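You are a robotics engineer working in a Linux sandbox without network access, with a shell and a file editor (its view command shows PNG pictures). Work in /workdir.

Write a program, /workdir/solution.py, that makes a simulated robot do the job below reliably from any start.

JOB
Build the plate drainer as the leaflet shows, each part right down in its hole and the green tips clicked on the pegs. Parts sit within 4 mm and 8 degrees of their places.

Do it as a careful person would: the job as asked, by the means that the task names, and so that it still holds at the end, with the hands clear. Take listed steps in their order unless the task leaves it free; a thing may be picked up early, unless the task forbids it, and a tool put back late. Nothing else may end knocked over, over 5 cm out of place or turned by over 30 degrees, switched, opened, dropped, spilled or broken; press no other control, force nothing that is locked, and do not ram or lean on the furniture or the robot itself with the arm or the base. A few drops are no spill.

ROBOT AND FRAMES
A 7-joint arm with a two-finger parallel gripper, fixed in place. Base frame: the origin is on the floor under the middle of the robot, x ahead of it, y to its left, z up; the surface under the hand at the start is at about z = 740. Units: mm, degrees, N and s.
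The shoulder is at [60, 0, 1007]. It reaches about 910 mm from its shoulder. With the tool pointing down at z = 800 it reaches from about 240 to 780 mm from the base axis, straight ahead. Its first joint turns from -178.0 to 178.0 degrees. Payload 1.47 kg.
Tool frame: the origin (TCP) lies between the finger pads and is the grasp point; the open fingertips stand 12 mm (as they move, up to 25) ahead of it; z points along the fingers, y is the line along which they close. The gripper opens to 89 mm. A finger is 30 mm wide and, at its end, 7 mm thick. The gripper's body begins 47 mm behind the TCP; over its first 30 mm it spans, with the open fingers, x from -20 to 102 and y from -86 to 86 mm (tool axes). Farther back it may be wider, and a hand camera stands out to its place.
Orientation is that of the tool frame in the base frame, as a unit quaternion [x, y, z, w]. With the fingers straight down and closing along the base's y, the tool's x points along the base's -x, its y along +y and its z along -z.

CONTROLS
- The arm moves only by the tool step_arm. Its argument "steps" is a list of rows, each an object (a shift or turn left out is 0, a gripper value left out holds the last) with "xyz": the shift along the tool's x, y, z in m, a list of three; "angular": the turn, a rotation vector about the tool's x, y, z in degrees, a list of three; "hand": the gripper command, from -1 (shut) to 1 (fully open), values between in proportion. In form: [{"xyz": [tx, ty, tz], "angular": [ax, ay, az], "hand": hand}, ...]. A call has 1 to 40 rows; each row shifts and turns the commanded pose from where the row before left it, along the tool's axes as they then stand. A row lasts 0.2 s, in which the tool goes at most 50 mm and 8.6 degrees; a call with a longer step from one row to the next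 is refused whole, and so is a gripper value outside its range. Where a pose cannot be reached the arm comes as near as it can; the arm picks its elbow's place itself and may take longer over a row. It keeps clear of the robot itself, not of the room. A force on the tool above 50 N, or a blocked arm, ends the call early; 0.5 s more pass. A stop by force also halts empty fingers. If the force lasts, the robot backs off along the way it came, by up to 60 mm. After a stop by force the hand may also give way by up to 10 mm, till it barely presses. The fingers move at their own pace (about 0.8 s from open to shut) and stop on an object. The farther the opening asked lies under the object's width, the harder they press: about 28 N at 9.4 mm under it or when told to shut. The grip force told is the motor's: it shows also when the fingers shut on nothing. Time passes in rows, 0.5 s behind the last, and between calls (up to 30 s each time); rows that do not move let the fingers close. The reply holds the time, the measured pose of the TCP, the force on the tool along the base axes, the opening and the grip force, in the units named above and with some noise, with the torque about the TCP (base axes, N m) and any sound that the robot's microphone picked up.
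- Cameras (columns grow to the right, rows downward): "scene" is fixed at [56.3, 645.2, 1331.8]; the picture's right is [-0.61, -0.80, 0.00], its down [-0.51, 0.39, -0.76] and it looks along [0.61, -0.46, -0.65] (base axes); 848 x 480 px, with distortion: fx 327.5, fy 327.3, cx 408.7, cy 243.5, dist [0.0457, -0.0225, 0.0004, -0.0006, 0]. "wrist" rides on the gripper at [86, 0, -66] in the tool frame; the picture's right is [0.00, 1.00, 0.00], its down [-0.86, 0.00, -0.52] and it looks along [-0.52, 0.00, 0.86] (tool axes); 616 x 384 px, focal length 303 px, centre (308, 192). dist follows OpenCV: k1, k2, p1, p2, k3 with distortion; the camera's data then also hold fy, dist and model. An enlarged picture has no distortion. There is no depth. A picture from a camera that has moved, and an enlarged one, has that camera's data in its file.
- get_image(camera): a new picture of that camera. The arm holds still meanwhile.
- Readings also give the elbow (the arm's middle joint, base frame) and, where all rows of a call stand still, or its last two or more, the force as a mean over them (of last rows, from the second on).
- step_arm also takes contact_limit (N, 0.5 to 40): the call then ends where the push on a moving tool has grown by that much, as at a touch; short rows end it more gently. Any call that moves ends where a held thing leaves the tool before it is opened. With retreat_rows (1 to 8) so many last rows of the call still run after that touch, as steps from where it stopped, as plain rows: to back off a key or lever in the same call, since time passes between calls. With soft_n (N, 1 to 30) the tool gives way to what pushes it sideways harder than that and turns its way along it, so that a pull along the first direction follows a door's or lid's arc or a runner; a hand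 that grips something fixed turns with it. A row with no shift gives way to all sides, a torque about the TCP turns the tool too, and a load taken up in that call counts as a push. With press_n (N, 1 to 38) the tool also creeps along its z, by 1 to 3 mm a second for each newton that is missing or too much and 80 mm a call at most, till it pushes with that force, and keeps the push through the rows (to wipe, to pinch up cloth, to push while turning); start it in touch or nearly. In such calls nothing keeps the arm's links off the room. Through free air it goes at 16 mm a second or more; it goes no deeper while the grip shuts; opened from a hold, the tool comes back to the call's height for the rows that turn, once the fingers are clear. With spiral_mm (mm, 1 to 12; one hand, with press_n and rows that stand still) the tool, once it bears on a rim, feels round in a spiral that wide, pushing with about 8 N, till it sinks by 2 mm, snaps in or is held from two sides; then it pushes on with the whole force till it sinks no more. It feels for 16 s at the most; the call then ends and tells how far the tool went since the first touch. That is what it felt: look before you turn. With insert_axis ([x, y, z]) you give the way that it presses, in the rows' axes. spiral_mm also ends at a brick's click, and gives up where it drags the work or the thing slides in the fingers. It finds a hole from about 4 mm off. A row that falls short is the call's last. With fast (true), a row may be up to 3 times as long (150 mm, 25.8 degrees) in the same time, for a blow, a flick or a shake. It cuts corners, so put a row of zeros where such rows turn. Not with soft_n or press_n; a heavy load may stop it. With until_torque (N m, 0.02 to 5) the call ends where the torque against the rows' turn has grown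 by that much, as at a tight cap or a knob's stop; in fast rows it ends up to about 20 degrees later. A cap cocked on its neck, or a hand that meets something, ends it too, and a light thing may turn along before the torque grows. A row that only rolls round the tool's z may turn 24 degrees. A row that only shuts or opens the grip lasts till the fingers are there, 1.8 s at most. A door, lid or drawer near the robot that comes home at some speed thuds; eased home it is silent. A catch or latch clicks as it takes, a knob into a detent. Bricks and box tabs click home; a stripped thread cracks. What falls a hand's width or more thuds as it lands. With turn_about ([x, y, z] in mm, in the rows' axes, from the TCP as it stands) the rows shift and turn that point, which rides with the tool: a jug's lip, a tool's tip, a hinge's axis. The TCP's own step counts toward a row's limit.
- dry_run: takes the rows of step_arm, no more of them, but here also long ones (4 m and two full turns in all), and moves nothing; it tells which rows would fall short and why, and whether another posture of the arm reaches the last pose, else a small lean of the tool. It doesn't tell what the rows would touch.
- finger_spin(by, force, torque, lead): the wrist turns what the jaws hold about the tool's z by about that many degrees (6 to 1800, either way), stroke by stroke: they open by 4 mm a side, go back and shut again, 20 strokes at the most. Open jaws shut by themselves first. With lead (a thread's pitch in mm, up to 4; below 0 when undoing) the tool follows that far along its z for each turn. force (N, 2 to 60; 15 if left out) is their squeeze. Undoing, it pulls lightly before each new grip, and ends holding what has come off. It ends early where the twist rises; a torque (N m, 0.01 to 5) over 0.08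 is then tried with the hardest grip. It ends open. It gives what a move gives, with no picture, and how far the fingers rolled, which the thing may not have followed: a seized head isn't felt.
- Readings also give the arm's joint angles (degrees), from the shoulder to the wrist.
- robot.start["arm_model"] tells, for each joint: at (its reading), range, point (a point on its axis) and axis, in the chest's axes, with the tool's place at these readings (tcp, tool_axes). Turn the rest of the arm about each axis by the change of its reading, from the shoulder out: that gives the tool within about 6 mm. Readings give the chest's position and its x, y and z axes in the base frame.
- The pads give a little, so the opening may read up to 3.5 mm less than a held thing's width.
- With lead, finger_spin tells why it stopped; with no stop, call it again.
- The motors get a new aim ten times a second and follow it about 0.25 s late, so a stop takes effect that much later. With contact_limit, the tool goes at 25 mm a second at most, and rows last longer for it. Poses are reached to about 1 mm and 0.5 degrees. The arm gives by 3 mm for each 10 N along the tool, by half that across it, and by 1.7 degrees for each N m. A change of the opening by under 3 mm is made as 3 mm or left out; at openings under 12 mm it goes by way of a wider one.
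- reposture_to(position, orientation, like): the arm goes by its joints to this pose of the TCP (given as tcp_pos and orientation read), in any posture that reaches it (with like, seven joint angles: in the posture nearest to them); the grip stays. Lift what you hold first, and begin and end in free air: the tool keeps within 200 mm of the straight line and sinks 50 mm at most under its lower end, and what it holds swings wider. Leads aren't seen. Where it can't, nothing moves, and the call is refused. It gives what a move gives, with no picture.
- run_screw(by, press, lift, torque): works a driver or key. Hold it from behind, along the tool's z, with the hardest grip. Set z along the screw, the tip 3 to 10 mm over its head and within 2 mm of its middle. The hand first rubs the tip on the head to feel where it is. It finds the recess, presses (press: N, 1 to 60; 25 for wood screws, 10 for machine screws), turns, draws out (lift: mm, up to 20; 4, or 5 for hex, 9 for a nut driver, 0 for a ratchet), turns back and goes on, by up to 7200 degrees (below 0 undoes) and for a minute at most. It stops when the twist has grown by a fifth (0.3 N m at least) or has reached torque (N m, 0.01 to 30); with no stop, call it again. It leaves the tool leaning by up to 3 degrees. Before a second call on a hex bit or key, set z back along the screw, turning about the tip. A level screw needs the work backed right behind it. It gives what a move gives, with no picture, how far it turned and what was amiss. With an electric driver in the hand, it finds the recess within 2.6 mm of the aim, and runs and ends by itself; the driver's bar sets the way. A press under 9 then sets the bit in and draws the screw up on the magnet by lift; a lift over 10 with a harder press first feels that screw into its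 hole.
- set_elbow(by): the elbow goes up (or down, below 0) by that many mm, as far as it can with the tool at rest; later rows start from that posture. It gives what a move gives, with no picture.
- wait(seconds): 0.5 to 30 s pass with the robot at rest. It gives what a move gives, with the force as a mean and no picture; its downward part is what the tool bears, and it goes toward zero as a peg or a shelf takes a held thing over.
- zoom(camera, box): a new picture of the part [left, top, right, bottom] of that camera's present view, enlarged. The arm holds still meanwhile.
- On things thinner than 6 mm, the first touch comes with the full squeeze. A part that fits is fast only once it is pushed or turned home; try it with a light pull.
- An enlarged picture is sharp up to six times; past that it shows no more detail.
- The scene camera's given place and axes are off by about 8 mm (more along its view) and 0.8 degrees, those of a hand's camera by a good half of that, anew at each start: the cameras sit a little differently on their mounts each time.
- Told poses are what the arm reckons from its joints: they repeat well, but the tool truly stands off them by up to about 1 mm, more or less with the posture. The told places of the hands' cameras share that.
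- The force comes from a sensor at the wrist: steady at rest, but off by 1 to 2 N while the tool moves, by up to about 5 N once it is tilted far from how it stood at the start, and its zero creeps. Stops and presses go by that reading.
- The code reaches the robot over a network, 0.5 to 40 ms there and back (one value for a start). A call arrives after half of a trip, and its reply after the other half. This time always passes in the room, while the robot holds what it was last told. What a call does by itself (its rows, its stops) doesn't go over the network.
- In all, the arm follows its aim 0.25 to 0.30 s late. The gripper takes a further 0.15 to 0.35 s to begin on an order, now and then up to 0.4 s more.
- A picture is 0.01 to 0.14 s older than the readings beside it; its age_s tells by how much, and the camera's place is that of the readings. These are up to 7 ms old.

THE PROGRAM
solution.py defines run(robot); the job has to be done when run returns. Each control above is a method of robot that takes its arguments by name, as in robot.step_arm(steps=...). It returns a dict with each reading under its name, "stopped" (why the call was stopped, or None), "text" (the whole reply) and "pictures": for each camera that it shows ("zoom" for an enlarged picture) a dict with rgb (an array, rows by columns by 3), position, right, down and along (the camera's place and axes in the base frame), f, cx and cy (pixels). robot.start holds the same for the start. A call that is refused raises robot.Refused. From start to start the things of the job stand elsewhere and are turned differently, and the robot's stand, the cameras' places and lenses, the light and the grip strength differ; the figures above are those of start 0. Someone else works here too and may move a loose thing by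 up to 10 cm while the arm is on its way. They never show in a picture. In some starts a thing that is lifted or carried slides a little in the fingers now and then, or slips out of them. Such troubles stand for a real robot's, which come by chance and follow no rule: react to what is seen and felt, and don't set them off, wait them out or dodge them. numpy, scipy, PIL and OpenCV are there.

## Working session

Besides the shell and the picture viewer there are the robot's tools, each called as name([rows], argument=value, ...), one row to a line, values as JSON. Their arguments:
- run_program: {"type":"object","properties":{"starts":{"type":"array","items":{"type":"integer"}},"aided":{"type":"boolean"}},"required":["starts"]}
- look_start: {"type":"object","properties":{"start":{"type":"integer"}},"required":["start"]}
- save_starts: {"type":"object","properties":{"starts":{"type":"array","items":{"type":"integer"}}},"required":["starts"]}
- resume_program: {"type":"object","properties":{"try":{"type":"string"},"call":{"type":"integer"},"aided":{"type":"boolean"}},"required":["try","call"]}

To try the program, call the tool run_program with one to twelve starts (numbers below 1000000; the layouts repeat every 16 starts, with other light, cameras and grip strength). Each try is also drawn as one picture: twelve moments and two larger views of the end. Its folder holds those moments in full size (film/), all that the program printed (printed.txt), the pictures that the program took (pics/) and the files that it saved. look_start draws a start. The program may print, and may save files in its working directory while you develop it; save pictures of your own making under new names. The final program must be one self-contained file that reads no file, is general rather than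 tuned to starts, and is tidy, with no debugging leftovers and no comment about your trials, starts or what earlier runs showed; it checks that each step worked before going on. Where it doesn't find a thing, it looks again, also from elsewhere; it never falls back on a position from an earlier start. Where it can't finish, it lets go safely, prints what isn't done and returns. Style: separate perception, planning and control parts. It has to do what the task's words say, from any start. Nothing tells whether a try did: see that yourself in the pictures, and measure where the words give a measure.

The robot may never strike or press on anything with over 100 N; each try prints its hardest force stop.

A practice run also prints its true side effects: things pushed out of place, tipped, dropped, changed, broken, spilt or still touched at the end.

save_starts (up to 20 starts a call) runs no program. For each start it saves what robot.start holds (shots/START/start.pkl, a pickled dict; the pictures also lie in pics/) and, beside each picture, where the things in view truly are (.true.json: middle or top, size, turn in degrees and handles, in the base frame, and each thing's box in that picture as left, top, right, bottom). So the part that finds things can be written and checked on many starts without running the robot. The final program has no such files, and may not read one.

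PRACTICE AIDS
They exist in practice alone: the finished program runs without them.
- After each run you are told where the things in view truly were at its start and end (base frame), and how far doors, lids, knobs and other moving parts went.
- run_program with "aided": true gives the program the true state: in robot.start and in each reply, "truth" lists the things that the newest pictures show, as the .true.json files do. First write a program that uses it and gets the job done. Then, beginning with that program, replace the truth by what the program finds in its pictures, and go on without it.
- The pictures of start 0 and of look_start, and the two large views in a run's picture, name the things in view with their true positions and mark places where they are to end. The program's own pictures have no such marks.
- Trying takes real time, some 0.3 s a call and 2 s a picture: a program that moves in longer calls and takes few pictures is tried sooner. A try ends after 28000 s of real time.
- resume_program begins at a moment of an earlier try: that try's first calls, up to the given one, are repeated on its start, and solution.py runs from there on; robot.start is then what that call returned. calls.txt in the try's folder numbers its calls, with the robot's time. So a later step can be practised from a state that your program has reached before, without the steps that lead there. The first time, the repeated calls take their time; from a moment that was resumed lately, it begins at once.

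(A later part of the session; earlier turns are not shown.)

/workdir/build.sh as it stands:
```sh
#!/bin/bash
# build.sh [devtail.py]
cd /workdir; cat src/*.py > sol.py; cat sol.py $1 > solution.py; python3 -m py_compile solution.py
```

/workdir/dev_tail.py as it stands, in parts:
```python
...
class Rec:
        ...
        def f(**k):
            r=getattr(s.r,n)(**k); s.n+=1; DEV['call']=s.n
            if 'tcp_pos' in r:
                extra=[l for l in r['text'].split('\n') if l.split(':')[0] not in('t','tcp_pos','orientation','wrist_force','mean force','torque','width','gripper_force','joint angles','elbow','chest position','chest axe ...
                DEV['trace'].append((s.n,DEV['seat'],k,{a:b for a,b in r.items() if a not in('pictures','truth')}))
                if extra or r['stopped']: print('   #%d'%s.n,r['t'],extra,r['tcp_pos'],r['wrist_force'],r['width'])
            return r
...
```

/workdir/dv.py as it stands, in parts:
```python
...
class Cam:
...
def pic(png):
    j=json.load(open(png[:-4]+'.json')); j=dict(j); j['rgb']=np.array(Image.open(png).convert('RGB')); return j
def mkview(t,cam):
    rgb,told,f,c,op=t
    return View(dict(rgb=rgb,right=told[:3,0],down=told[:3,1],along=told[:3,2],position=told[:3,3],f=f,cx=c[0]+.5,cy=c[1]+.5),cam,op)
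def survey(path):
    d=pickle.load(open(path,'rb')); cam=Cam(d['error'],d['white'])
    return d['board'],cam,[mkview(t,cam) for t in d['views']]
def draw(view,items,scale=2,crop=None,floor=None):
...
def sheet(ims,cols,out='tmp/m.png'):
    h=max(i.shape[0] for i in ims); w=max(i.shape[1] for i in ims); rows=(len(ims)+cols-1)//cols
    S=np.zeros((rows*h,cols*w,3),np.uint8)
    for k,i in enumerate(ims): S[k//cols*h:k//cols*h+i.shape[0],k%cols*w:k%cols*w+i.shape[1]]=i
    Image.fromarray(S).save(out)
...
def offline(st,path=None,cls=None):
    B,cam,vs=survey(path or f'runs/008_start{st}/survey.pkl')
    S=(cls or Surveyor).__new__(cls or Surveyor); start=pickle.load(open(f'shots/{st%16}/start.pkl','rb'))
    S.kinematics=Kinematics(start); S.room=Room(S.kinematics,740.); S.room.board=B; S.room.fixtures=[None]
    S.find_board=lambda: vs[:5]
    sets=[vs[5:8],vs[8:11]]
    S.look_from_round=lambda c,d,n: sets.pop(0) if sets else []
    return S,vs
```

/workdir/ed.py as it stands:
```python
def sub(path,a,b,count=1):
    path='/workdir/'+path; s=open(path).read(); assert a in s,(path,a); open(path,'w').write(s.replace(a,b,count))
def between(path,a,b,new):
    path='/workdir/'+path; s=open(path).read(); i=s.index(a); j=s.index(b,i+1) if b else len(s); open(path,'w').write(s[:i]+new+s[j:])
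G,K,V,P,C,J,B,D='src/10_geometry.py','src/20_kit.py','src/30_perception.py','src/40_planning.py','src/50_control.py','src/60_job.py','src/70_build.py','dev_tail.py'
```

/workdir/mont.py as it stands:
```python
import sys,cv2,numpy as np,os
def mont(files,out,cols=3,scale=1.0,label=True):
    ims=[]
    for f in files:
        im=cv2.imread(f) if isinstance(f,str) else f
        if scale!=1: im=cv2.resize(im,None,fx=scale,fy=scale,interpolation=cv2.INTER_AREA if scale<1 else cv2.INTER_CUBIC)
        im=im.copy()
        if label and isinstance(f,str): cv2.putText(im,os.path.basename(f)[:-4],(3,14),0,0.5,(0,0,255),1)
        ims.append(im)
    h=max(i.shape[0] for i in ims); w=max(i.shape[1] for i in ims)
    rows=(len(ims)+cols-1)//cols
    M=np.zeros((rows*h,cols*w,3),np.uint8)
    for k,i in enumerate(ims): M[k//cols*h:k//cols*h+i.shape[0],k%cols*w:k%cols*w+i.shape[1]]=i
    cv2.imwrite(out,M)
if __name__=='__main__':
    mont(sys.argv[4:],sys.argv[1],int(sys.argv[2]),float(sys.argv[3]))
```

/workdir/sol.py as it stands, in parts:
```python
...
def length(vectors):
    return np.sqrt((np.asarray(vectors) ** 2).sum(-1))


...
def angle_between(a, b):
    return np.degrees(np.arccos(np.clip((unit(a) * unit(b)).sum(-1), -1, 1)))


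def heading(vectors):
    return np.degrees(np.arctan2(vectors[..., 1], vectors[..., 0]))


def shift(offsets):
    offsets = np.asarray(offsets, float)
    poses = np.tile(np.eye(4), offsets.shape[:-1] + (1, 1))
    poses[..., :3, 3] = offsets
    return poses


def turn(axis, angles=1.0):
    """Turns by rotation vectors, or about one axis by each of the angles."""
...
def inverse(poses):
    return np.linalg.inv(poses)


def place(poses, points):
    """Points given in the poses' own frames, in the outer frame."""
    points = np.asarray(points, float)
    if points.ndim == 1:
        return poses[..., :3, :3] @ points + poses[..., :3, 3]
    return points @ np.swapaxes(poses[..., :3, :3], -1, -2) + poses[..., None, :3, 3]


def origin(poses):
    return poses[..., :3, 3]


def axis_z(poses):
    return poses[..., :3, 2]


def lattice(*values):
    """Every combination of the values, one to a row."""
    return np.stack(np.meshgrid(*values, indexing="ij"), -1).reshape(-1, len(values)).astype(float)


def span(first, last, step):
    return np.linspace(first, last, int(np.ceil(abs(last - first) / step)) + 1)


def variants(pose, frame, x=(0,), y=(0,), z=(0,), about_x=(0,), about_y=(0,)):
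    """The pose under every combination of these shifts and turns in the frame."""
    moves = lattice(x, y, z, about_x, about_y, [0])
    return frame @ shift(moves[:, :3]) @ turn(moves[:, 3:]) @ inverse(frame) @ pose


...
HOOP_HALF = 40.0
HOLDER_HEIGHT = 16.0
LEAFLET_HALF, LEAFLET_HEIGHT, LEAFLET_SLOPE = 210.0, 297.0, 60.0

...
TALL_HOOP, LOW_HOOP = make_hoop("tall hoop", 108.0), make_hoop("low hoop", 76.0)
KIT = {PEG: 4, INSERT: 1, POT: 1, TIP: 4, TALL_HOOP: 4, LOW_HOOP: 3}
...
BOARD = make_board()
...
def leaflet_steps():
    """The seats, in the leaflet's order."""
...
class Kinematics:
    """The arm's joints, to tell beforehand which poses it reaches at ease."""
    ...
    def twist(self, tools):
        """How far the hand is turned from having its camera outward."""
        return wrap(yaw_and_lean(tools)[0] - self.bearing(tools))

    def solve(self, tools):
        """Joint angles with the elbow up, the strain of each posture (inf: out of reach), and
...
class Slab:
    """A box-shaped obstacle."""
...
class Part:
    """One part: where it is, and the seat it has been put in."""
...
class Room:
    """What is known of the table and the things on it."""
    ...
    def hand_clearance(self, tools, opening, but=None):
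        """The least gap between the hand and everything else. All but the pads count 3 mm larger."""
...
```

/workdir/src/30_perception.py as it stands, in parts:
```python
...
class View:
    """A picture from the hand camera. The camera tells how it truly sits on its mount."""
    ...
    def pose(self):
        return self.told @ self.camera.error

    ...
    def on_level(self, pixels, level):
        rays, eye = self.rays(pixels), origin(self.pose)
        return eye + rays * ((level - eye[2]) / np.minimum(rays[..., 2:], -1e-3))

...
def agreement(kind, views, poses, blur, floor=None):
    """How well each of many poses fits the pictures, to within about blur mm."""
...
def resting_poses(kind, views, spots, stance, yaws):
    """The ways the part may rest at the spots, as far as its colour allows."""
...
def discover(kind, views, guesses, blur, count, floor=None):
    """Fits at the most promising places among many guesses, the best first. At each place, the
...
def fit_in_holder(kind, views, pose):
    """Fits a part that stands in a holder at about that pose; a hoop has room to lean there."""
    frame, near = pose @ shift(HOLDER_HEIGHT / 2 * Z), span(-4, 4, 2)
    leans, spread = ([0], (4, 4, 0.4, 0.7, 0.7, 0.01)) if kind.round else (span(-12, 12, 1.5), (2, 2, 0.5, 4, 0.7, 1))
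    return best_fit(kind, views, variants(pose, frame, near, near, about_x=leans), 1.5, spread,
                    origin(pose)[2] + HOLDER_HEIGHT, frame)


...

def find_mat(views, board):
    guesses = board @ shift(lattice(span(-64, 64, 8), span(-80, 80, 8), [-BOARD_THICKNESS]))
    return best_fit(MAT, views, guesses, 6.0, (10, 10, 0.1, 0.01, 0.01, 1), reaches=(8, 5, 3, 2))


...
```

```bash
cd /workdir && sed -n '/== hoop 5/,$p' runs/016_start0/log.txt | cut -c1-170 | head -70
```

```text
== hoop 5 t 427.3 # 284
  plan 0.8 lean 20 twist 140 grasp 1 stop None cpu 0.8
  confirm q 0.80 moved [ 0.97 -0.53 -0.39] tilt 0.6
  inhand q 0.89 foot [-0.86 -0.84  0.14] rot [ 0.41 -1.09  0.17] w 5.6
  mouth q 0.66 [-0.02  0.05  0.05] tilt 0.0
  press 4 #299 from [[0.8, 0.6, 3.2], [0.8, 0.5, 2.9]] to [[-1.0, 0.5, -8.4], [-1.0, 0.2, -7.9]] F [-2.6, -0.4, 0.0] dt 2.0
  press 8 #300 from [[-1.0, 0.5, -8.4], [-1.0, 0.2, -7.9]] to [[0.3, 1.6, -19.8], [0.3, 1.4, -19.5]] F [-4.1, -0.3, 7.7] dt 2.6
  check q 0.83 off [ 0.75 -0.15 -0.01] tilt 0.6
  check q 0.88 off [ 0.3   0.16 -2.29] tilt 0.2
== hoop 6 t 464.1 # 304
  plan 1.3 lean 10 twist -44 grasp 3 stop None cpu 0.6
  confirm q 0.87 moved [ 0.24  0.84 -0.17] tilt 1.5
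  inhand q 0.88 foot [-0.94  2.2  -0.07] rot [-1.32 -1.12 -1.7 ] w 5.6
  mouth q 0.78 [-0.25  0.12  0.05] tilt 0.0
  press 4 #319 from [[-0.2, 0.6, 2.2], [-0.2, 0.7, 2.5]] to [[0.7, 0.5, -2.0], [0.7, 0.7, -2.1]] F [-0.6, -0.4, 3.7] dt 2.0
  inhand q 0.85 foot [ 0.47  0.44 -0.  ] rot [-0.02 -0.16 -0.24] w 5.6
  mouth q 0.75 [0.11 0.19 0.1 ] tilt 0.0
  press 4 #326 from [[0.4, -0.0, 2.2], [0.4, -0.1, 2.4]] to [[1.0, 0.0, 0.0], [1.0, 0.1, -0.1]] F [-0.5, 0.2, 3.5] dt 2.0
  press 4 #330 from [[0.8, 0.2, 3.4], [0.8, 0.4, 3.3]] to [[0.0, 1.1, -0.4], [0.0, 1.2, -0.8]] F [-0.5, -0.2, 3.7] dt 2.0
  press 4 #334 from [[0.1, 0.7, 2.8], [0.1, 0.8, 2.9]] to [[0.3, 0.5, -1.4], [0.3, 1.1, -1.4]] F [-1.5, -0.3, 3.7] dt 2.0
  inhand q 0.90 foot [-3.01  1.87  5.44] rot [-1.09 -0.84  0.01] w 5.6
  mouth q 0.75 [0.16 0.15 0.11] tilt 0.0
  press 4 #341 from [[0.7, -0.1, 2.8], [0.7, -0.1, 2.6]] to [[0.6, 0.4, -3.4], [0.6, 0.6, -3.8]] F [-1.4, -0.3, 4.2] dt 2.0
  press 8 #342 from [[0.6, 0.4, -3.4], [0.6, 0.6, -3.8]] to [[1.2, 1.0, -3.5], [1.2, 1.2, -3.7]] F [-1.8, 0.1, 7.7] dt 2.8
  press 14 #343 from [[1.2, 1.0, -3.5], [1.2, 1.2, -3.7]] to [[2.4, 1.8, -3.6], [2.4, 2.1, -3.4]] F [-3.8, 0.4, 13.1] dt 2.7
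  check q 0.69 off [-0.19  1.45 -0.01] tilt 1.2
  check q 0.69 off [0.31 1.22 4.62] tilt 0.7
== hoop 7 t 516.1 # 347
  plan 0.1 lean 19 twist -50 grasp 1 stop None cpu 0.2
  confirm q 0.84 moved [ 0.59  0.8  -0.38] tilt 0.3
  inhand q 0.86 foot [-1.66 -0.4   0.12] rot [ 0.53 -0.24 -0.17] w 5.6
  mouth q 0.71 [ 0.11 -0.01  0.05] tilt 0.0
  press 4 #362 from [[0.1, -0.2, 3.1], [0.1, -0.4, 2.9]] to [[-1.6, 0.3, -9.0], [-1.6, 0.2, -9.3]] F [-1.5, 0.6, -0.4] dt 2.0
  press 8 #363 from [[-1.6, 0.3, -9.0], [-1.6, 0.2, -9.3]] to [[-1.4, 1.1, -22.8], [-1.4, 0.9, -23.1]] F [-6.6, 0.0, 6.8] dt 2.4
  check q 0.83 off [ 0.55  1.26 -0.02] tilt 1.8
  check q 0.88 off [ 0.12  1.57 -1.87] tilt 2.2
== pot t 545.9 # 367
  inspect [ 225.8 -371.9   -7.3] [1. 0. 0.]
  plan 6.8 lean 21 twist 17 grasp 14 stop [  55. -275.    3.] cpu 7.3
  confirm q 0.87 moved [-0.13 -0.01 -0.08] tilt 89.8
  inhand q 0.75 foot [-0.24  0.24  0.32] rot [ 0.32 -0.2  -0.18] w 58.0
  press 2.5 #384 from [[61.1, -272.2, 7.8]] to [[61.5, -272.5, 2.3]] F [-0.5, 0.2, 2.3] dt 2.6
  inspect [  44.8 -263.5    3.6] [0.71 0.7  0.01]
  plan 3.4 lean 33 twist -120 grasp 7 stop None cpu 1.0
  confirm q 0.97 moved [-0.72  0.22 -0.12] tilt 89.4
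  inhand q 0.84 foot [-0.54  0.01 -1.01] rot [0.69 0.78 0.27] w 57.2
  mouth q 0.33 [ 0.21 -0.08  0.62] tilt 0.0
  press 4 #405 from [[0.2, 0.1, 2.5]] to [[0.0, -0.7, -3.0]] F [-0.4, -0.9, -0.2] dt 2.0
  inhand q 0.92 foot [2.87 0.23 3.1 ] rot [0.68 0.52 0.3 ] w 57.2
  mouth q 0.35 [0.12 0.26 0.35] tilt 0.0
  press 4 #412 from [[0.0, -0.1, 2.5]] to [[0.1, 0.1, -5.2]] F [-0.2, 0.0, -0.6] dt 2.0
  press 8 #413 from [[0.1, 0.1, -5.2]] to [[0.5, 0.1, -16.9]] F [-0.6, 0.9, 7.1] dt 2.8
  check q 0.87 off [0.18 0.07 0.01] tilt 0.7
  check q 0.85 off [ 0.07 -0.05 17.4 ] tilt 0.7
== insert t 631.1 # 417
  plan 0.0 lean 0 twist 17 grasp 0 stop None cpu 0.3
  reposture [32.6, -11.9, -34.0] -> [-5.5, -9.3, -0.3]
  confirm q 0.72 moved [-0.18  0.11 -0.1 ] tilt 0.7
  inhand q 0.75 foot [-0.21  0.45 -1.01] rot [-0.27 -0.56 -0.  ] w 15.6
  mouth q 0.48 [ 0.04 -1.05 -0.01] tilt 0.2
  press 4 #433 from [[0.2, -0.3, 2.7]] to [[0.2, -0.1, -10.4]] F [0.1, 0.0, -0.4] dt 2.0
  press 8 #435 from [[-0.6, -0.3, -83.8]] to [[1.2, -0.4, -88.2]] F [-1.0, -0.5, 6.8] dt 2.2
  check q 0.56 off [-0.64 -0.32 -0.  ] tilt 0.6
  check q 0.34 off [-1.39 -3.86 10.98] tilt 3.8
```

```bash
cd /workdir && for s in 8 9 10; do echo "--- $s"; grep -n -B3 -A7 "relocate" runs/016_start$s/log.txt | cut -c1-200 | head -30; done
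```

```text
--- 8
92-  plan 1.7 lean 27 twist -121 grasp 1 stop None cpu 1.2
93-  confirm q 0.49 moved [-6.9  -4.59 -1.84] tilt 17.8
94-   ! take Lost('the tall hoop was lost')
95:  relocate tall hoop [ 37. 271.  25.]
96-  hunt tall hoop [ 37. 271.  25.]
97-  -> tall hoop [-12. 359.  28.] 4 missing 0
98-  plan 0.4 lean 16 twist -36 grasp 1 stop None cpu 0.1
99-  confirm q 0.85 moved [-2.91  2.44 -0.62] tilt 8.9
100-  inhand q 0.93 foot [-1.83 -0.89  0.1 ] rot [ 0.34 -0.78  0.  ] w 6.0
101-  mouth q 0.88 [-0.18 -0.07  0.19] tilt 0.0
102-  press 4 #241 from [[1.1, 0.6, 2.6], [1.1, 0.8, 2.9]] to [[0.3, 0.8, -9.6], [0.3, 1.0, -9.5]] F [0.3, 0.1, -0.5] dt 2.0
--
116-  plan 0.3 lean 13 twist -39 grasp 1 stop None cpu 0.2
117-  confirm q 0.23 moved [-1.84  7.37 -1.04] tilt 10.4
118-   ! take Lost('the tall hoop was lost')
119:  relocate tall hoop [-11. 352.  28.]
120-  hunt tall hoop [-11. 352.  28.]
121-  -> tall hoop [-10. 422.  27.] 3 missing 0
122-  plan 0.6 lean 29 twist -42 grasp 5 stop None cpu 0.4
123-  confirm q 0.87 moved [ 1.91 -3.04  0.4 ] tilt 8.2
124-  inhand q 0.94 foot [ 0.11  1.18 -0.64] rot [-1.01  0.11  0.05] w 6.0
125-  mouth q 0.70 [ 0.25 -0.05 -0.1 ] tilt 0.0
126-  press 4 #290 from [[-0.8, 0.5, 2.5], [-0.8, 0.5, 2.3]] to [[-0.5, 0.4, -11.5], [-0.5, 0.5, -11.7]] F [0.7, 0.5, -0.9] dt 2.0
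--- 9
65-  plan 0.2 lean 1 twist -9 grasp 0 stop None cpu 0.2
66-  confirm q 0.99 moved [ 0.37 -0.05  0.03] tilt 0.4
67-   ! take Lost('the tip was lost')
68:  relocate tip [ -89. -323.  -15.]
69-  hunt tip [ -89. -323.  -15.]
70-  -> tip [ -82. -240.  -15.] 0 missing 0
71-  plan 0.5 lean 0 twist 48 grasp 0 stop None cpu 0.3
72-  confirm q 0.99 moved [-0.2  -0.28  0.05] tilt 0.4
73-  inhand q 0.82 foot [-0.91 -0.38  0.14] rot [-0.44 -1.87  0.04] w 16.3
74-  mouth q 0.96 [ 0.03 -0.07 -0.  ] tilt 0.4
75-  press 7 #198 from [[-0.2, -0.1, 1.9]] to [[0.8, 0.4, -5.9]] F [0.4, -0.5, 4.3] dt 1.9
--
103-  plan 2.0 lean 27 twist -131 grasp 1 stop None cpu 1.2
104-  confirm q 0.57 moved [-2.39 -8.05 -1.85] tilt 19.3
105-   ! take Lost('the tall hoop was lost')
106:  relocate tall hoop [ 35. 280.  26.]
107-  hunt tall hoop [ 35. 280.  26.]
108-   ! follow_route Trouble('no free way for the hand')
109-   ! travel Trouble('no free way for the hand')
110-   ! follow_route Trouble('no free way for the hand')
111-   ! travel Trouble('no free way for the hand')
112-   ! follow_route Trouble('no free way for the hand')
113-   ! travel Trouble('no free way for the hand')
--- 10
91-  plan 1.7 lean 26 twist -121 grasp 1 stop None cpu 1.7
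92-  confirm q 0.56 moved [-5.22 -5.26 -1.8 ] tilt 18.7
93-   ! take Lost('the tall hoop was lost')
94:  relocate tall hoop [ 35. 270.  26.]
95-  hunt tall hoop [ 35. 270.  26.]
96-  -> tall hoop [-15. 359.  26.] 3 missing 0
97-  plan 0.4 lean 16 twist -36 grasp 1 stop None cpu 0.1
98-  confirm q 0.85 moved [-2.46  2.71 -0.45] tilt 9.1
99-  inhand q 0.94 foot [-1.05 -0.65  0.13] rot [ 0.61 -0.18  0.15] w 5.6
100-  mouth q 0.83 [-0.62 -0.82  0.13] tilt 0.0
101-  press 4 #232 from [[-0.3, -0.9, 2.6], [-0.3, -1.0, 2.4]] to [[-0.4, -0.2, -8.9], [-0.4, -0.4, -9.1]] F [0.0, 0.1, -0.5] dt 1.9
--
115-  plan 0.3 lean 13 twist -39 grasp 1 stop None cpu 0.1
116-  confirm q 0.28 moved [-1.04  8.21 -1.18] tilt 11.9
117-   ! take Lost('the tall hoop was lost')
118:  relocate tall hoop [-14. 352.  26.]
119-  hunt tall hoop [-14. 352.  26.]
120-  -> tall hoop [-13. 423.  27.] 2 missing 0
121-  plan 0.6 lean 30 twist -43 grasp 5 stop None cpu 0.4
122-  confirm q 0.91 moved [ 2.53 -3.52  0.  ] tilt 7.7
123-  inhand q 0.92 foot [ 1.44  1.86 -1.1 ] rot [-1.09  1.07  0.33] w 5.6
124-  mouth q 0.78 [-0.78 -1.06 -0.26] tilt 0.0
125-  press 4 #281 from [[-0.0, 0.4, 2.4], [-0.0, 0.8, 2.5]] to [[-0.0, 0.5, -9.8], [-0.0, 0.7, -9.7]] F [-0.6, -0.1, -0.6] dt 2.0
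```

```bash
cd /workdir && ls runs/016_start0/*hoop6*.jpg; python3 mont.py tmp/m.png 2 0.7 runs/016_start0/*hoop6_seat0.jpg runs/016_start0/*hoop6_check0.jpg; sed -n '/== insert/,/Trouble/p' runs/016_start8/log.txt | cut -c1-170 | head -16
```

```text
runs/016_start0/o042_hoop6_pick0.jpg
runs/016_start0/o043_hoop6_seat0.jpg
runs/016_start0/o044_hoop6_seat0.jpg
runs/016_start0/o045_hoop6_seat0.jpg
runs/016_start0/o046_hoop6_check0.jpg
== insert t 579.9 # 375
  plan 0.5 lean 15 twist 5 grasp 2 stop None cpu 0.5
  confirm q 0.59 moved [ 0.44 -0.71  0.21] tilt 0.1
  inhand q 0.67 foot [-0.05 -1.38 -1.61] rot [ 0.66 -0.83  0.05] w 16.0
  mouth q 0.44 [ 0.88  0.26 -0.03] tilt 0.5
  press 4 #389 from [[0.4, 0.6, 2.7]] to [[0.5, 0.5, -1.6]] F [-0.3, 0.3, 1.7] dt 2.0
  inhand q 0.67 foot [ 0.18  0.36 -0.06] rot [-0.12 -0.12  0.03] w 16.0
  mouth q 0.41 [-0.37 -0.44 -0.01] tilt 0.3
  press 4 #396 from [[0.2, -0.5, 3.1]] to [[0.3, -0.4, -2.0]] F [-0.2, 0.6, 1.5] dt 2.0
  press 4 #400 from [[-0.1, -0.4, 2.9]] to [[0.1, -0.3, -2.2]] F [-0.1, 0.2, 1.5] dt 2.0
  press 4 #404 from [[-0.2, -0.3, 3.5]] to [[0.1, -0.3, -1.3]] F [-0.2, 0.4, 1.5] dt 2.0
  inhand q 0.68 foot [ 0.01  0.12 -0.12] rot [-0.08 -0.24 -0.03] w 16.0
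  mouth q 0.45 [-0.15  0.32  0.02] tilt 0.5
  press 4 #411 from [[1.6, -0.0, 3.1]] to [[1.1, 0.6, -2.2]] F [-0.2, 0.5, 1.4] dt 2.0
  press 4 #415 from [[-0.9, -0.3, 1.8]] to [[-1.2, -0.2, -3.0]] F [-0.4, 0.6, 1.1] dt 1.9
  press 4 #419 from [[-0.4, 0.6, 3.3]] to [[-0.3, 0.6, -1.7]] F [-0.2, 0.5, 1.5] dt 2.0
```

View /workdir/tmp/m.png

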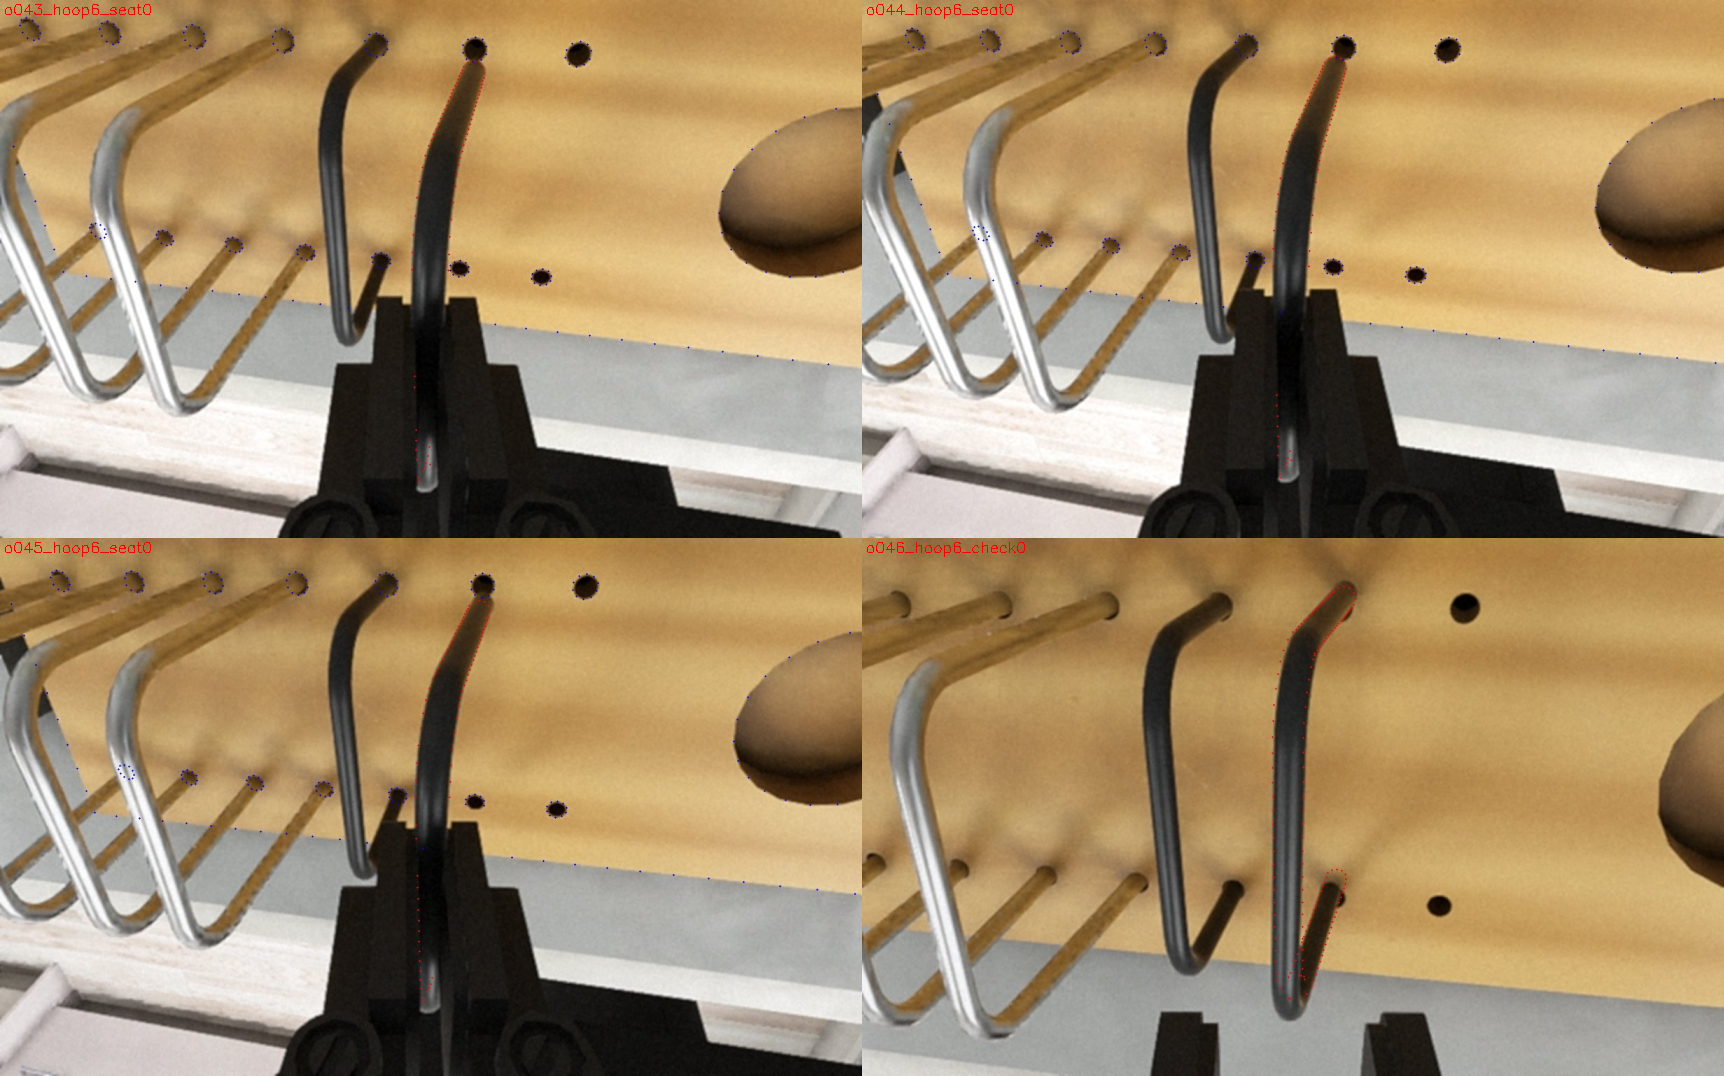

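```bash
cd /workdir && cat >> dv.py <<'E'
KN={k.name:k for k in KIT}; KN['board']=BOARD
def load(p):
    d=pickle.load(open(p,'rb')); cam=Cam(d['error'],d['white']); d['vs']=[mkview(t,cam) for t in d['views']]; return d
def state(run,seat='peg1'):
    d=pickle.load(open(f'runs/{run}/state_{seat}.pkl','rb')); R=Room(Kinematics(d['start']),d['level']); R.board=d['board']
    R.parts=[Part(KN[n],p) for n,p,s in d['parts']]; R.supports=[Slab(*s) for s in d['supports']]; R.fixtures=[Slab(*s) for s in d['fixtures']]
    seats=leaflet_steps()
    for p,(n,_,s) in zip(R.parts,d['parts']):
        if s: p.seat=[x for x in seats if x.name==s][0]; p.seat.part=p
    return R,Cam(d['error'],d['white']),seats,d
def runviews(run,cam,upto,opening=12.2):
    fs=[f for f in sorted(glob.glob(f'runs/{run}/pics/*.png')) if 'scene' not in f]
    return [View(pic(f),cam,opening) for f in fs[:upto]],fs[:upto]
E
ls runs/016_start8/pics | head -30 | tr '\n' ' '; cat > t14.py <<'E'
from dv import *
run=sys.argv[1]
R,cam,seats,d=state(run); vs,fs=runviews(run,cam,12)
for p in R.parts:
    if not p.kind.round: print(p.kind.name,place(inverse(R.board),origin(p.pose)).round(),axis_z(inverse(R.board)@p.pose), round(heading((inverse(R.board)@p.pose)[:3,0])))
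sheet([draw(v,[(p.kind,p.pose,(255,0,0) if p.kind is TALL_HOOP else (0,0,255)) for p in R.parts if not p.kind.round],3,(place(R.board,(-10,310,20)),330)) for v in vs[-3:]],3)
E
python3 t14.py 016_start8
```

```text
000_scene.json 000_scene.png 000_wrist.json 000_wrist.png 003_wrist.json 003_wrist.png 006_wrist.json 006_wrist.png 008_wrist.json 008_wrist.png 010_wrist.json 010_wrist.png 013_wrist.json 013_wrist.png 015_wrist.json 015_wrist.png 018_wrist.json 018_wrist.png 020_wrist.json 020_wrist.png 022_wrist.json 022_wrist.png 025_wrist.json 025_wrist.png 027_wrist.json 027_wrist.png 030_wrist.json 030_wrist.png 033_wrist.json 033_wrist.png tall hoop [ 52. 266. -27.] [-0.12  0.08  0.99] 90
tall hoop [ -9. 244. -26.] [-0.    0.07  1.  ] 0
tall hoop [ -9. 310. -26.] [-0.    0.07  1.  ] 0
tall hoop [ -6. 343. -26.] [-0.03  0.07  1.  ] 0
low hoop [ -9. 277. -26.] [-0.01  0.02  1.  ] 0
low hoop [-10. 211. -27.] [0.   0.01 1.  ] 0
low hoop [ -9. 376. -27.] [-0.    0.01  1.  ] 0
```

View /workdir/tmp/m.png

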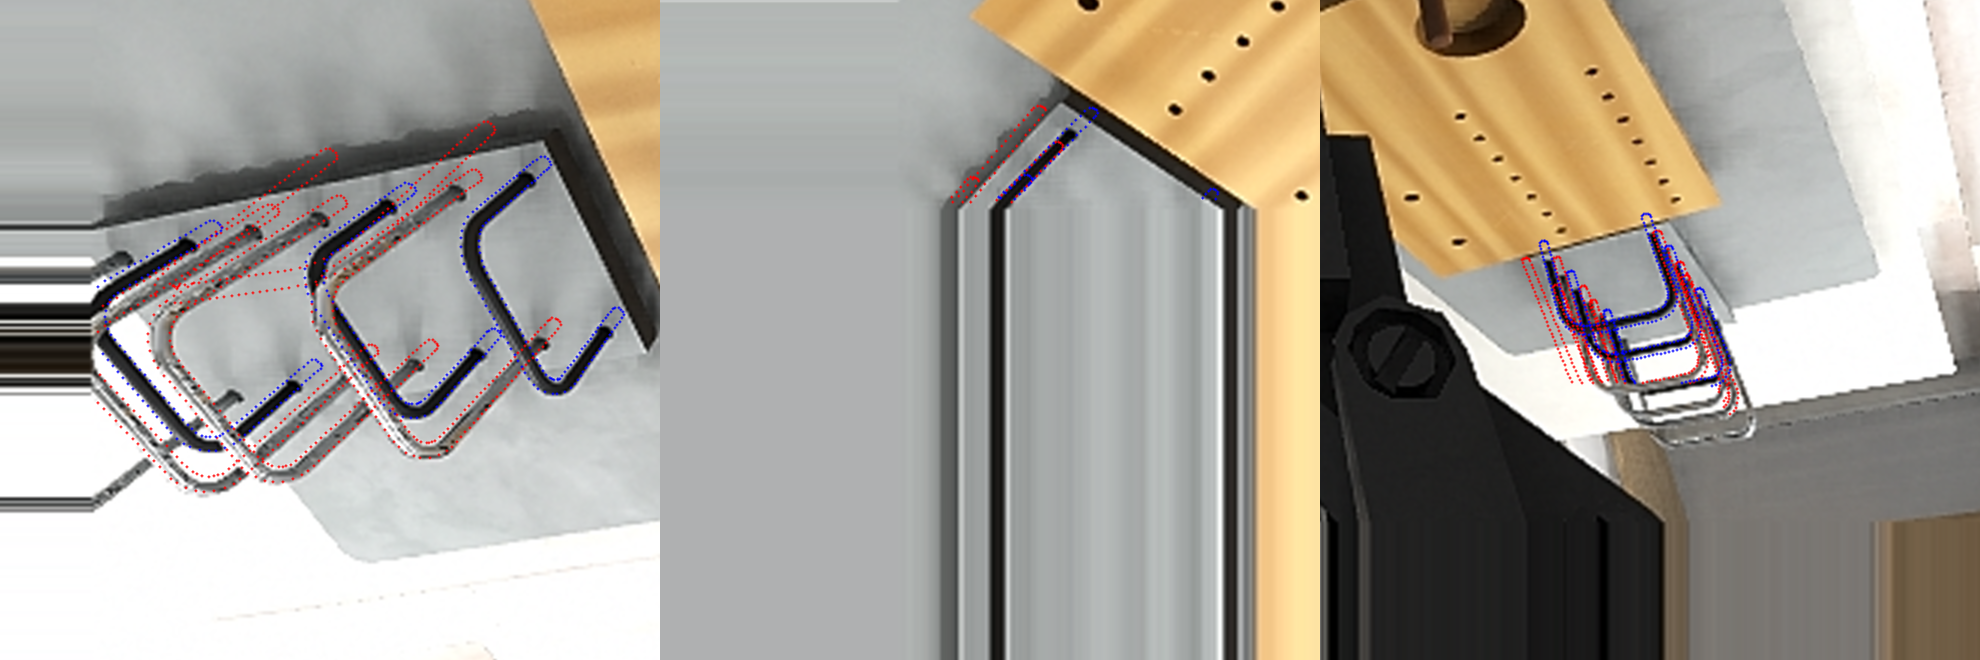

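```bash
cd /workdir && cat > t14.py <<'E'
from dv import *
run=sys.argv[1]
R,cam,seats,d=state(run); vs,fs=runviews(run,cam,24)
print([(f[-13:-10],place(inverse(R.board),v.on_level(np.array([308.,144]),776.)).round()[:2].tolist()) for f,v in zip(fs,vs)])
sel=[v for v in vs if length(place(inverse(R.board),v.on_level(np.array([308.,144]),776.))[:2]-(-10,310))<30]
sheet([draw(v,[(p.kind,p.pose,(255,0,0) if p.kind is TALL_HOOP else (0,0,255)) for p in R.parts if not p.kind.round][1:],3,(place(R.board,(-10,310,20)),330)) for v in sel],3)
E
python3 t14.py 016_start8
```

```text
[('000', [-216.0, -369.0]), ('003', [-53.0, -147.0]), ('006', [-13.0, -218.0]), ('008', [-12.0, -282.0]), ('010', [12.0, -15.0]), ('013', [2.0, 0.0]), ('015', [1.0, -2.0]), ('018', [-0.0, 4.0]), ('020', [3.0, 5.0]), ('022', [2.0, 3.0]), ('025', [-11.0, -316.0]), ('027', [-6.0, -317.0]), ('030', [-10.0, -325.0]), ('033', [-4.0, 307.0]), ('035', [-11.0, 308.0]), ('038', [-8.0, 316.0]), ('/04', [-54.0, -237.0]), ('/05', [20.0, 132.0]), ('/05', [69.0, 121.0]), ('/06', [55.0, 123.0]), ('/06', [-54.0, -293.0]), ('/07', [25.0, 65.0]), ('/07', [70.0, 40.0]), ('/08', [56.0, 48.0])]
```

View /workdir/tmp/m.png

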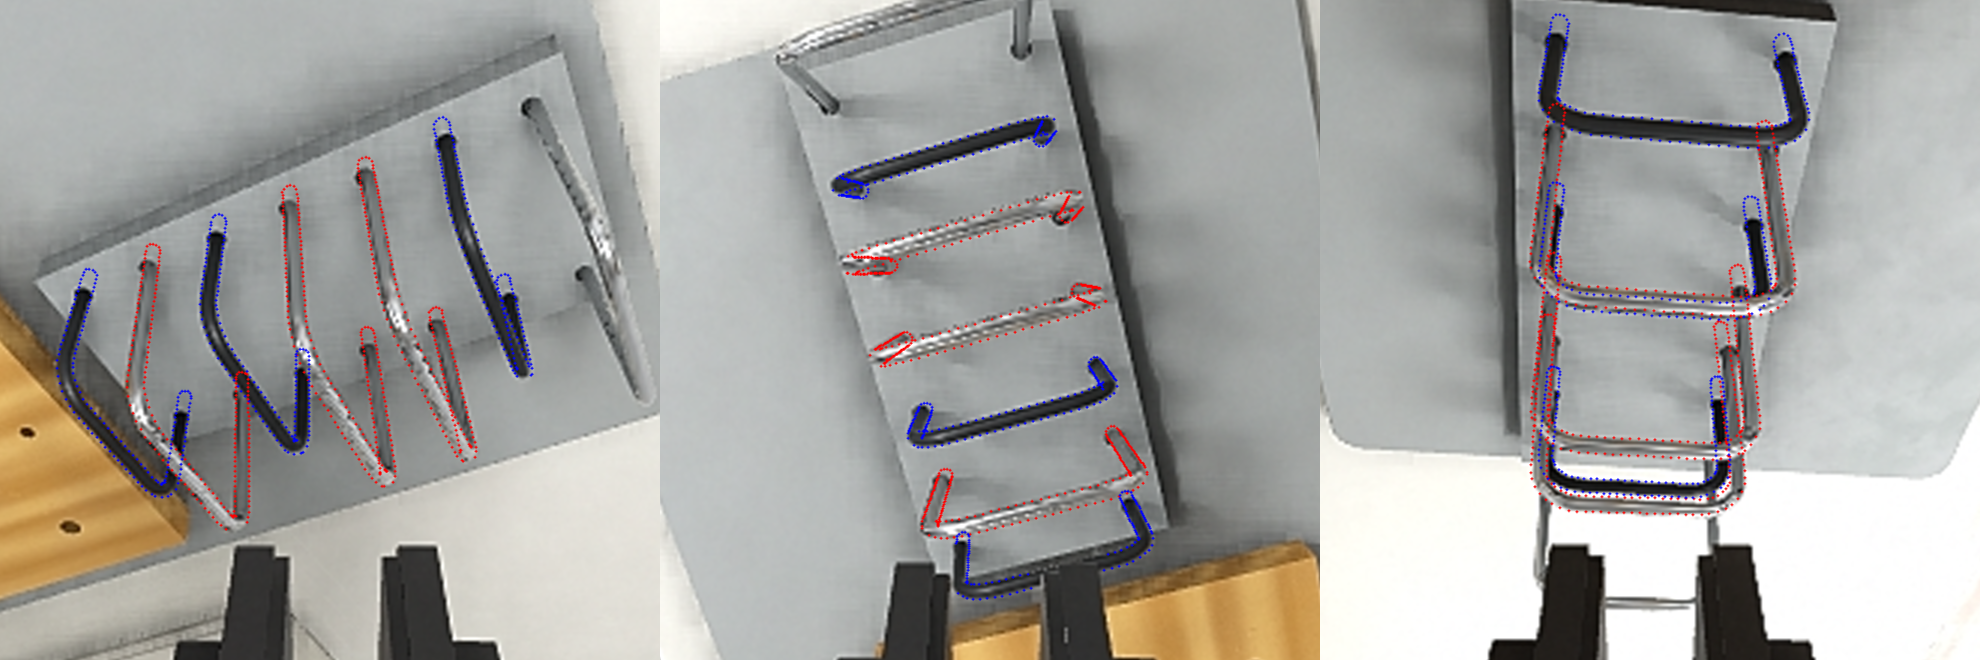

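```bash
cd /workdir && cat > t15.py <<'E'
from dv import *
def rackviews(run):
    R,cam,seats,d=state(run); vs,fs=runviews(run,cam,20)
    return R,[v for v in vs if length(place(inverse(R.board),v.on_level(np.array([308.,144]),776.))[:2]-(-10,310))<30]
sets=[rackviews(r) for r in('016_start8','016_start9','016_start10','016_start0')]
for st in (1,2,6,7):
    Bd,cam,vs=survey(f'runs/008_start{st}/survey.pkl'); R=state('016_start8')[0]; R.board=Bd; R.table_level=Bd[2,3]-36; sets.append((R,vs[8:11]))
for R,views in sets:
    c=place(R.board,(-10,310,0)); floor=R.table_level+26
    spots=c*(1,1,0)+lattice(span(-170,170,6),span(-170,170,6),[R.table_level+10]); spots=spots[length((spots-c)[:,:2])<170]
    for kind in (TALL_HOOP,LOW_HOOP):
        t=time.time()
        g=np.concatenate([resting_poses(kind,views,spots,turn(X,l),heading(R.board[:3,0])+np.array([0,90])) for l in (-6,0,6)])
        fits=discover(kind,views,g,3.0,10,floor)
        print(kind.name[0],'%.0fs'%(time.time()-t),' '.join('%.2f(%d,%d)'%(f.quality,*place(inverse(R.board),origin(f.pose))[:2]) for f in fits[:7]))
E
python3 t15.py
```

```text
t 2s 0.73(-8,243) 0.73(51,274) 0.72(51,272) 0.71(-8,310) 0.68(51,302) 0.66(-8,343) 0.65(-8,416)
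l 2s 0.85(-9,276) 0.81(-9,211) 0.75(-9,376) 0.68(-8,369) 0.65(-6,342) 0.64(51,299) 0.64(-6,342)
t 2s 0.72(-11,243) 0.72(-11,408) 0.64(-11,342) 0.55(-11,316) 0.42(-10,208) 0.42(51,281) 0.42(37,372)
l 2s 0.80(-11,211) 0.79(-11,211) 0.67(-11,276) 0.64(-12,379) 0.63(-12,270) 0.58(-10,342) 0.56(0,360)
t 2s 0.76(-12,244) 0.68(-11,310) 0.68(-11,310) 0.68(48,274) 0.67(48,277) 0.66(-13,343) 0.61(48,289)
l 2s 0.81(-12,212) 0.77(-12,278) 0.71(-13,376) 0.64(-11,342) 0.63(-9,265) 0.60(48,300) 0.59(47,300)
t 2s 0.75(-9,410) 0.72(-9,244) 0.69(-9,310) 0.68(-10,435) 0.62(-10,347) 0.55(-13,319) 0.54(-9,255)
l 2s 0.80(-10,212) 0.80(-10,212) 0.78(-9,277) 0.77(-8,277) 0.74(-10,377) 0.74(-10,378) 0.74(-10,377)
t 2s 0.74(-10,246) 0.74(-10,246) 0.74(-9,410) 0.70(-10,313) 0.58(-10,350) 0.44(36,313) 0.42(36,277)
l 2s 0.80(-10,213) 0.72(-10,377) 0.68(-13,265) 0.67(-9,272) 0.60(-5,207) 0.58(-12,353) 0.57(-6,357)
t 2s 0.75(-10,409) 0.72(-10,244) 0.67(-10,313) 0.67(-10,313) 0.58(-10,349) 0.45(36,306) 0.42(35,276)
l 2s 0.76(-10,277) 0.76(-10,211) 0.76(-9,211) 0.73(-10,276) 0.69(-10,376) 0.64(-15,270) 0.57(-5,354)
t 2s 0.67(-11,246) 0.66(-9,410) 0.65(-10,312) 0.62(-10,341) 0.58(-14,430) 0.44(30,278) 0.43(51,335)
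l 2s 0.67(-7,212) 0.64(-4,207) 0.62(-10,376) 0.62(-10,376) 0.58(-9,280) 0.56(0,273) 0.55(-10,345)
t 2s 0.78(-10,245) 0.78(-10,344) 0.77(-10,311) 0.77(-9,244) 0.72(-11,414) 0.66(-14,434) 0.52(50,303)
l 2s 0.90(-10,278) 0.89(-10,278) 0.84(-9,211) 0.76(-9,376) 0.76(-10,376) 0.56(-11,344) 0.49(-13,440)
```

```bash
cd /workdir && python3 - <<'E'
from ed import *
sub(K,'HOLDER_HEIGHT = 16.0','HOLDER_HEIGHT = 16.0\nRACK_PITCH = 33.0')
sub(V,'def find_mat(','''def find_racked_hoops(views, guesses, floor):
    """Fits of the hoops in their rack. A clear one shows where the row runs; of the row's slots,
    those that look most like tall hoops hold these."""
    kinds, best = [TALL_HOOP] * KIT[TALL_HOOP] + [LOW_HOOP] * KIT[LOW_HOOP], (0.0, [])
    count, near = len(kinds), (-3, 0, 3)
    for anchor in discover(LOW_HOOP, views, guesses, 3.0, 3, floor):
        row = shift(origin(anchor.pose)) @ turn(Z, heading(anchor.pose[:3, 0]))
        slots = row @ shift(np.outer(np.arange(1 - count, count) * RACK_PITCH, Y))
        scores = np.array([[agreement(kind, views, variants(slot, slot, near, near, about_x=span(-9, 9, 3)), 2.0,
                                      floor).max() for kind in (TALL_HOOP, LOW_HOOP)] for slot in slots])
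        totals = np.convolve(scores.max(1), np.ones(count), "valid")
        filled = totals.argmax() + np.arange(count)
        if totals.max() > best[0]:
            best = totals.max(), slots[filled[np.argsort(scores[filled] @ (-1, 1))]]
    return [fit_in_holder(kind, views, slot) for kind, slot in zip(kinds, best[1])]


def find_mat(''')
E
./build.sh dev_tail.py; cat > t15.py <<'E'
from dv import *
def rackviews(run):
    R,cam,seats,d=state(run); vs,fs=runviews(run,cam,20)
    return R,[v for v in vs if length(place(inverse(R.board),v.on_level(np.array([308.,144]),776.))[:2]-(-10,310))<30]
sets=[rackviews(r) for r in('016_start8','016_start9','016_start10','016_start0')]
for st in (1,2,3,4,5,6,7):
    Bd,cam,vs=survey(f'runs/008_start{st}/survey.pkl'); R=state('016_start8')[0]; R.board=Bd; R.table_level=Bd[2,3]-36; sets.append((R,vs[8:11]))
for R,views in sets:
    c=place(R.board,(-10,310,0)); floor=R.table_level+26
    spots=c*(1,1,0)+lattice(span(-170,170,6),span(-170,170,6),[R.table_level+10]); spots=spots[length((spots-c)[:,:2])<170]
    t=time.time()
    g=resting_poses(LOW_HOOP,views,spots,np.eye(4),heading(R.board[:3,0])+np.array([0,90]))
    fits=sorted(find_racked_hoops(views,g,floor),key=lambda f:place(inverse(R.board),origin(f.pose))[1])
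    print('%.0fs'%(time.time()-t),' '.join('%s%.2f/%d(%d,%d|%.0f)'%(f.kind.name[0],f.quality,f.views,*place(inverse(R.board),origin(f.pose))[:2],np.degrees(axis_z(inverse(R.board)@f.pose)[1])) for f in fits))
E
python3 t15.py
cat > t16.py <<'E'
from dv import *
R,cam,seats,d=state('016_start9','hoop2')
tr=pickle.load(open('runs/016_start9/trace.pkl','rb')); r=tr[-1][3]; print(r['joint angles'])
T=shift(r['tcp_pos']); T[:3,:3]=Rotation.from_quat(r['orientation']).as_matrix()
print(place(inverse(R.board),origin(T)),R.kinematics.twist(T),angle_between(axis_z(T),-Z),R.hand_clearance(T[None],18.),R.kinematics.solve(shift(np.outer([0,30,60,120],Z))@T)[:2])
E
python3 t16.py; sed -n '/== hoop 2/,$p' runs/016_start9/log.txt | grep -v "no free" | head
```

```text
2s l0.81/3(-9,211|1) t0.74/3(-8,243|5) l0.85/3(-9,276|1) t0.70/3(-8,310|4) t0.66/3(-8,343|4) l0.76/3(-9,376|1) t0.71/3(-9,408|4)
3s l0.80/3(-11,211|0) t0.70/3(-11,243|5) l0.71/3(-11,277|0) t0.60/3(-11,310|4) t0.63/3(-11,342|5) l0.69/3(-11,376|1) t0.72/3(-11,408|5)
2s l0.82/3(-12,212|-1) t0.75/3(-12,244|4) l0.77/3(-12,278|0) t0.69/3(-11,310|4) t0.64/3(-12,343|4) l0.76/3(-12,376|0) t0.62/3(-12,413|2)
2s l0.81/3(-9,212|-0) t0.72/3(-9,244|4) l0.78/3(-9,277|0) t0.67/3(-9,310|4) t0.65/3(-9,343|5) l0.74/3(-10,378|-1) t0.74/3(-9,410|4)
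2s l0.80/3(-10,213|-0) t0.74/3(-10,246|3) l0.78/3(-10,279|-1) t0.71/3(-10,314|2) t0.65/3(-10,345|4) l0.63/3(-10,381|-3) t0.74/3(-10,409|4)
2s l0.76/3(-10,211|-0) t0.72/3(-10,244|4) l0.77/3(-10,277|-0) t0.67/3(-10,313|2) t0.67/3(-10,343|4) l0.71/3(-10,376|0) t0.76/3(-10,408|5)
2s l0.82/3(-10,211|0) t0.70/3(-9,245|3) l0.76/3(-10,277|0) t0.70/3(-9,310|4) t0.67/3(-9,343|4) l0.74/3(-10,377|0) t0.73/3(-10,410|4)
2s l0.87/3(-9,211|0) t0.72/3(-9,245|4) l0.83/3(-9,278|-0) t0.71/3(-9,310|4) t0.72/3(-9,343|4) l0.76/3(-9,376|0) t0.73/3(-9,410|4)
2s l0.85/3(-9,212|-0) t0.74/3(-9,244|4) l0.82/3(-9,278|-0) t0.69/3(-9,310|4) t0.65/3(-8,343|4) l0.77/3(-9,376|0) t0.73/3(-8,409|4)
2s l0.67/3(-7,212|-1) t0.66/3(-10,246|3) l0.56/2(-9,276|1) t0.65/3(-10,312|2) t0.62/3(-9,341|4) l0.61/2(-10,376|0) t0.62/3(-9,410|2)
2s l0.84/3(-9,211|-0) t0.77/3(-9,245|4) l0.89/3(-10,278|-0) t0.77/3(-10,311|3) t0.78/3(-9,343|4) l0.76/3(-10,376|0) t0.81/3(-9,409|4)
[106.5, 28.3, -11.3, 97.6, -43.7, 39.0, 173.6]
[-36.39 282.99 141.13] -135.14921736258322 39.05529884246323 [59.94] (array([[102.77,  28.08,  -6.86,  97.31, -46.39,  40.16, 171.  ],
       [ 99.75,  25.74,  -2.74,  95.84, -46.05,  43.86, 171.  ],
       [ 97.86,  23.84,  -0.  ,  93.94, -44.92,  47.29, 170.11],
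       [ 98.56,  21.19,  -0.  ,  88.71, -40.59,  53.53, 163.78]]), array([ inf,  inf, 2.4 , 2.15]))
== hoop 2 t 510.3 # 275
  plan 2.0 lean 27 twist -131 grasp 1 stop None cpu 1.2
  confirm q 0.57 moved [-2.39 -8.05 -1.85] tilt 19.3
   ! take Lost('the tall hoop was lost')
  relocate tall hoop [ 35. 280.  26.]
  hunt tall hoop [ 35. 280.  26.]
  -> tip [ 68. -40.  95.] 0 missing 1
  hunt tall hoop [-35. 283. 140.]
  plan 0.4 lean 15 twist -47 grasp 1 stop None cpu 0.2
t))
```

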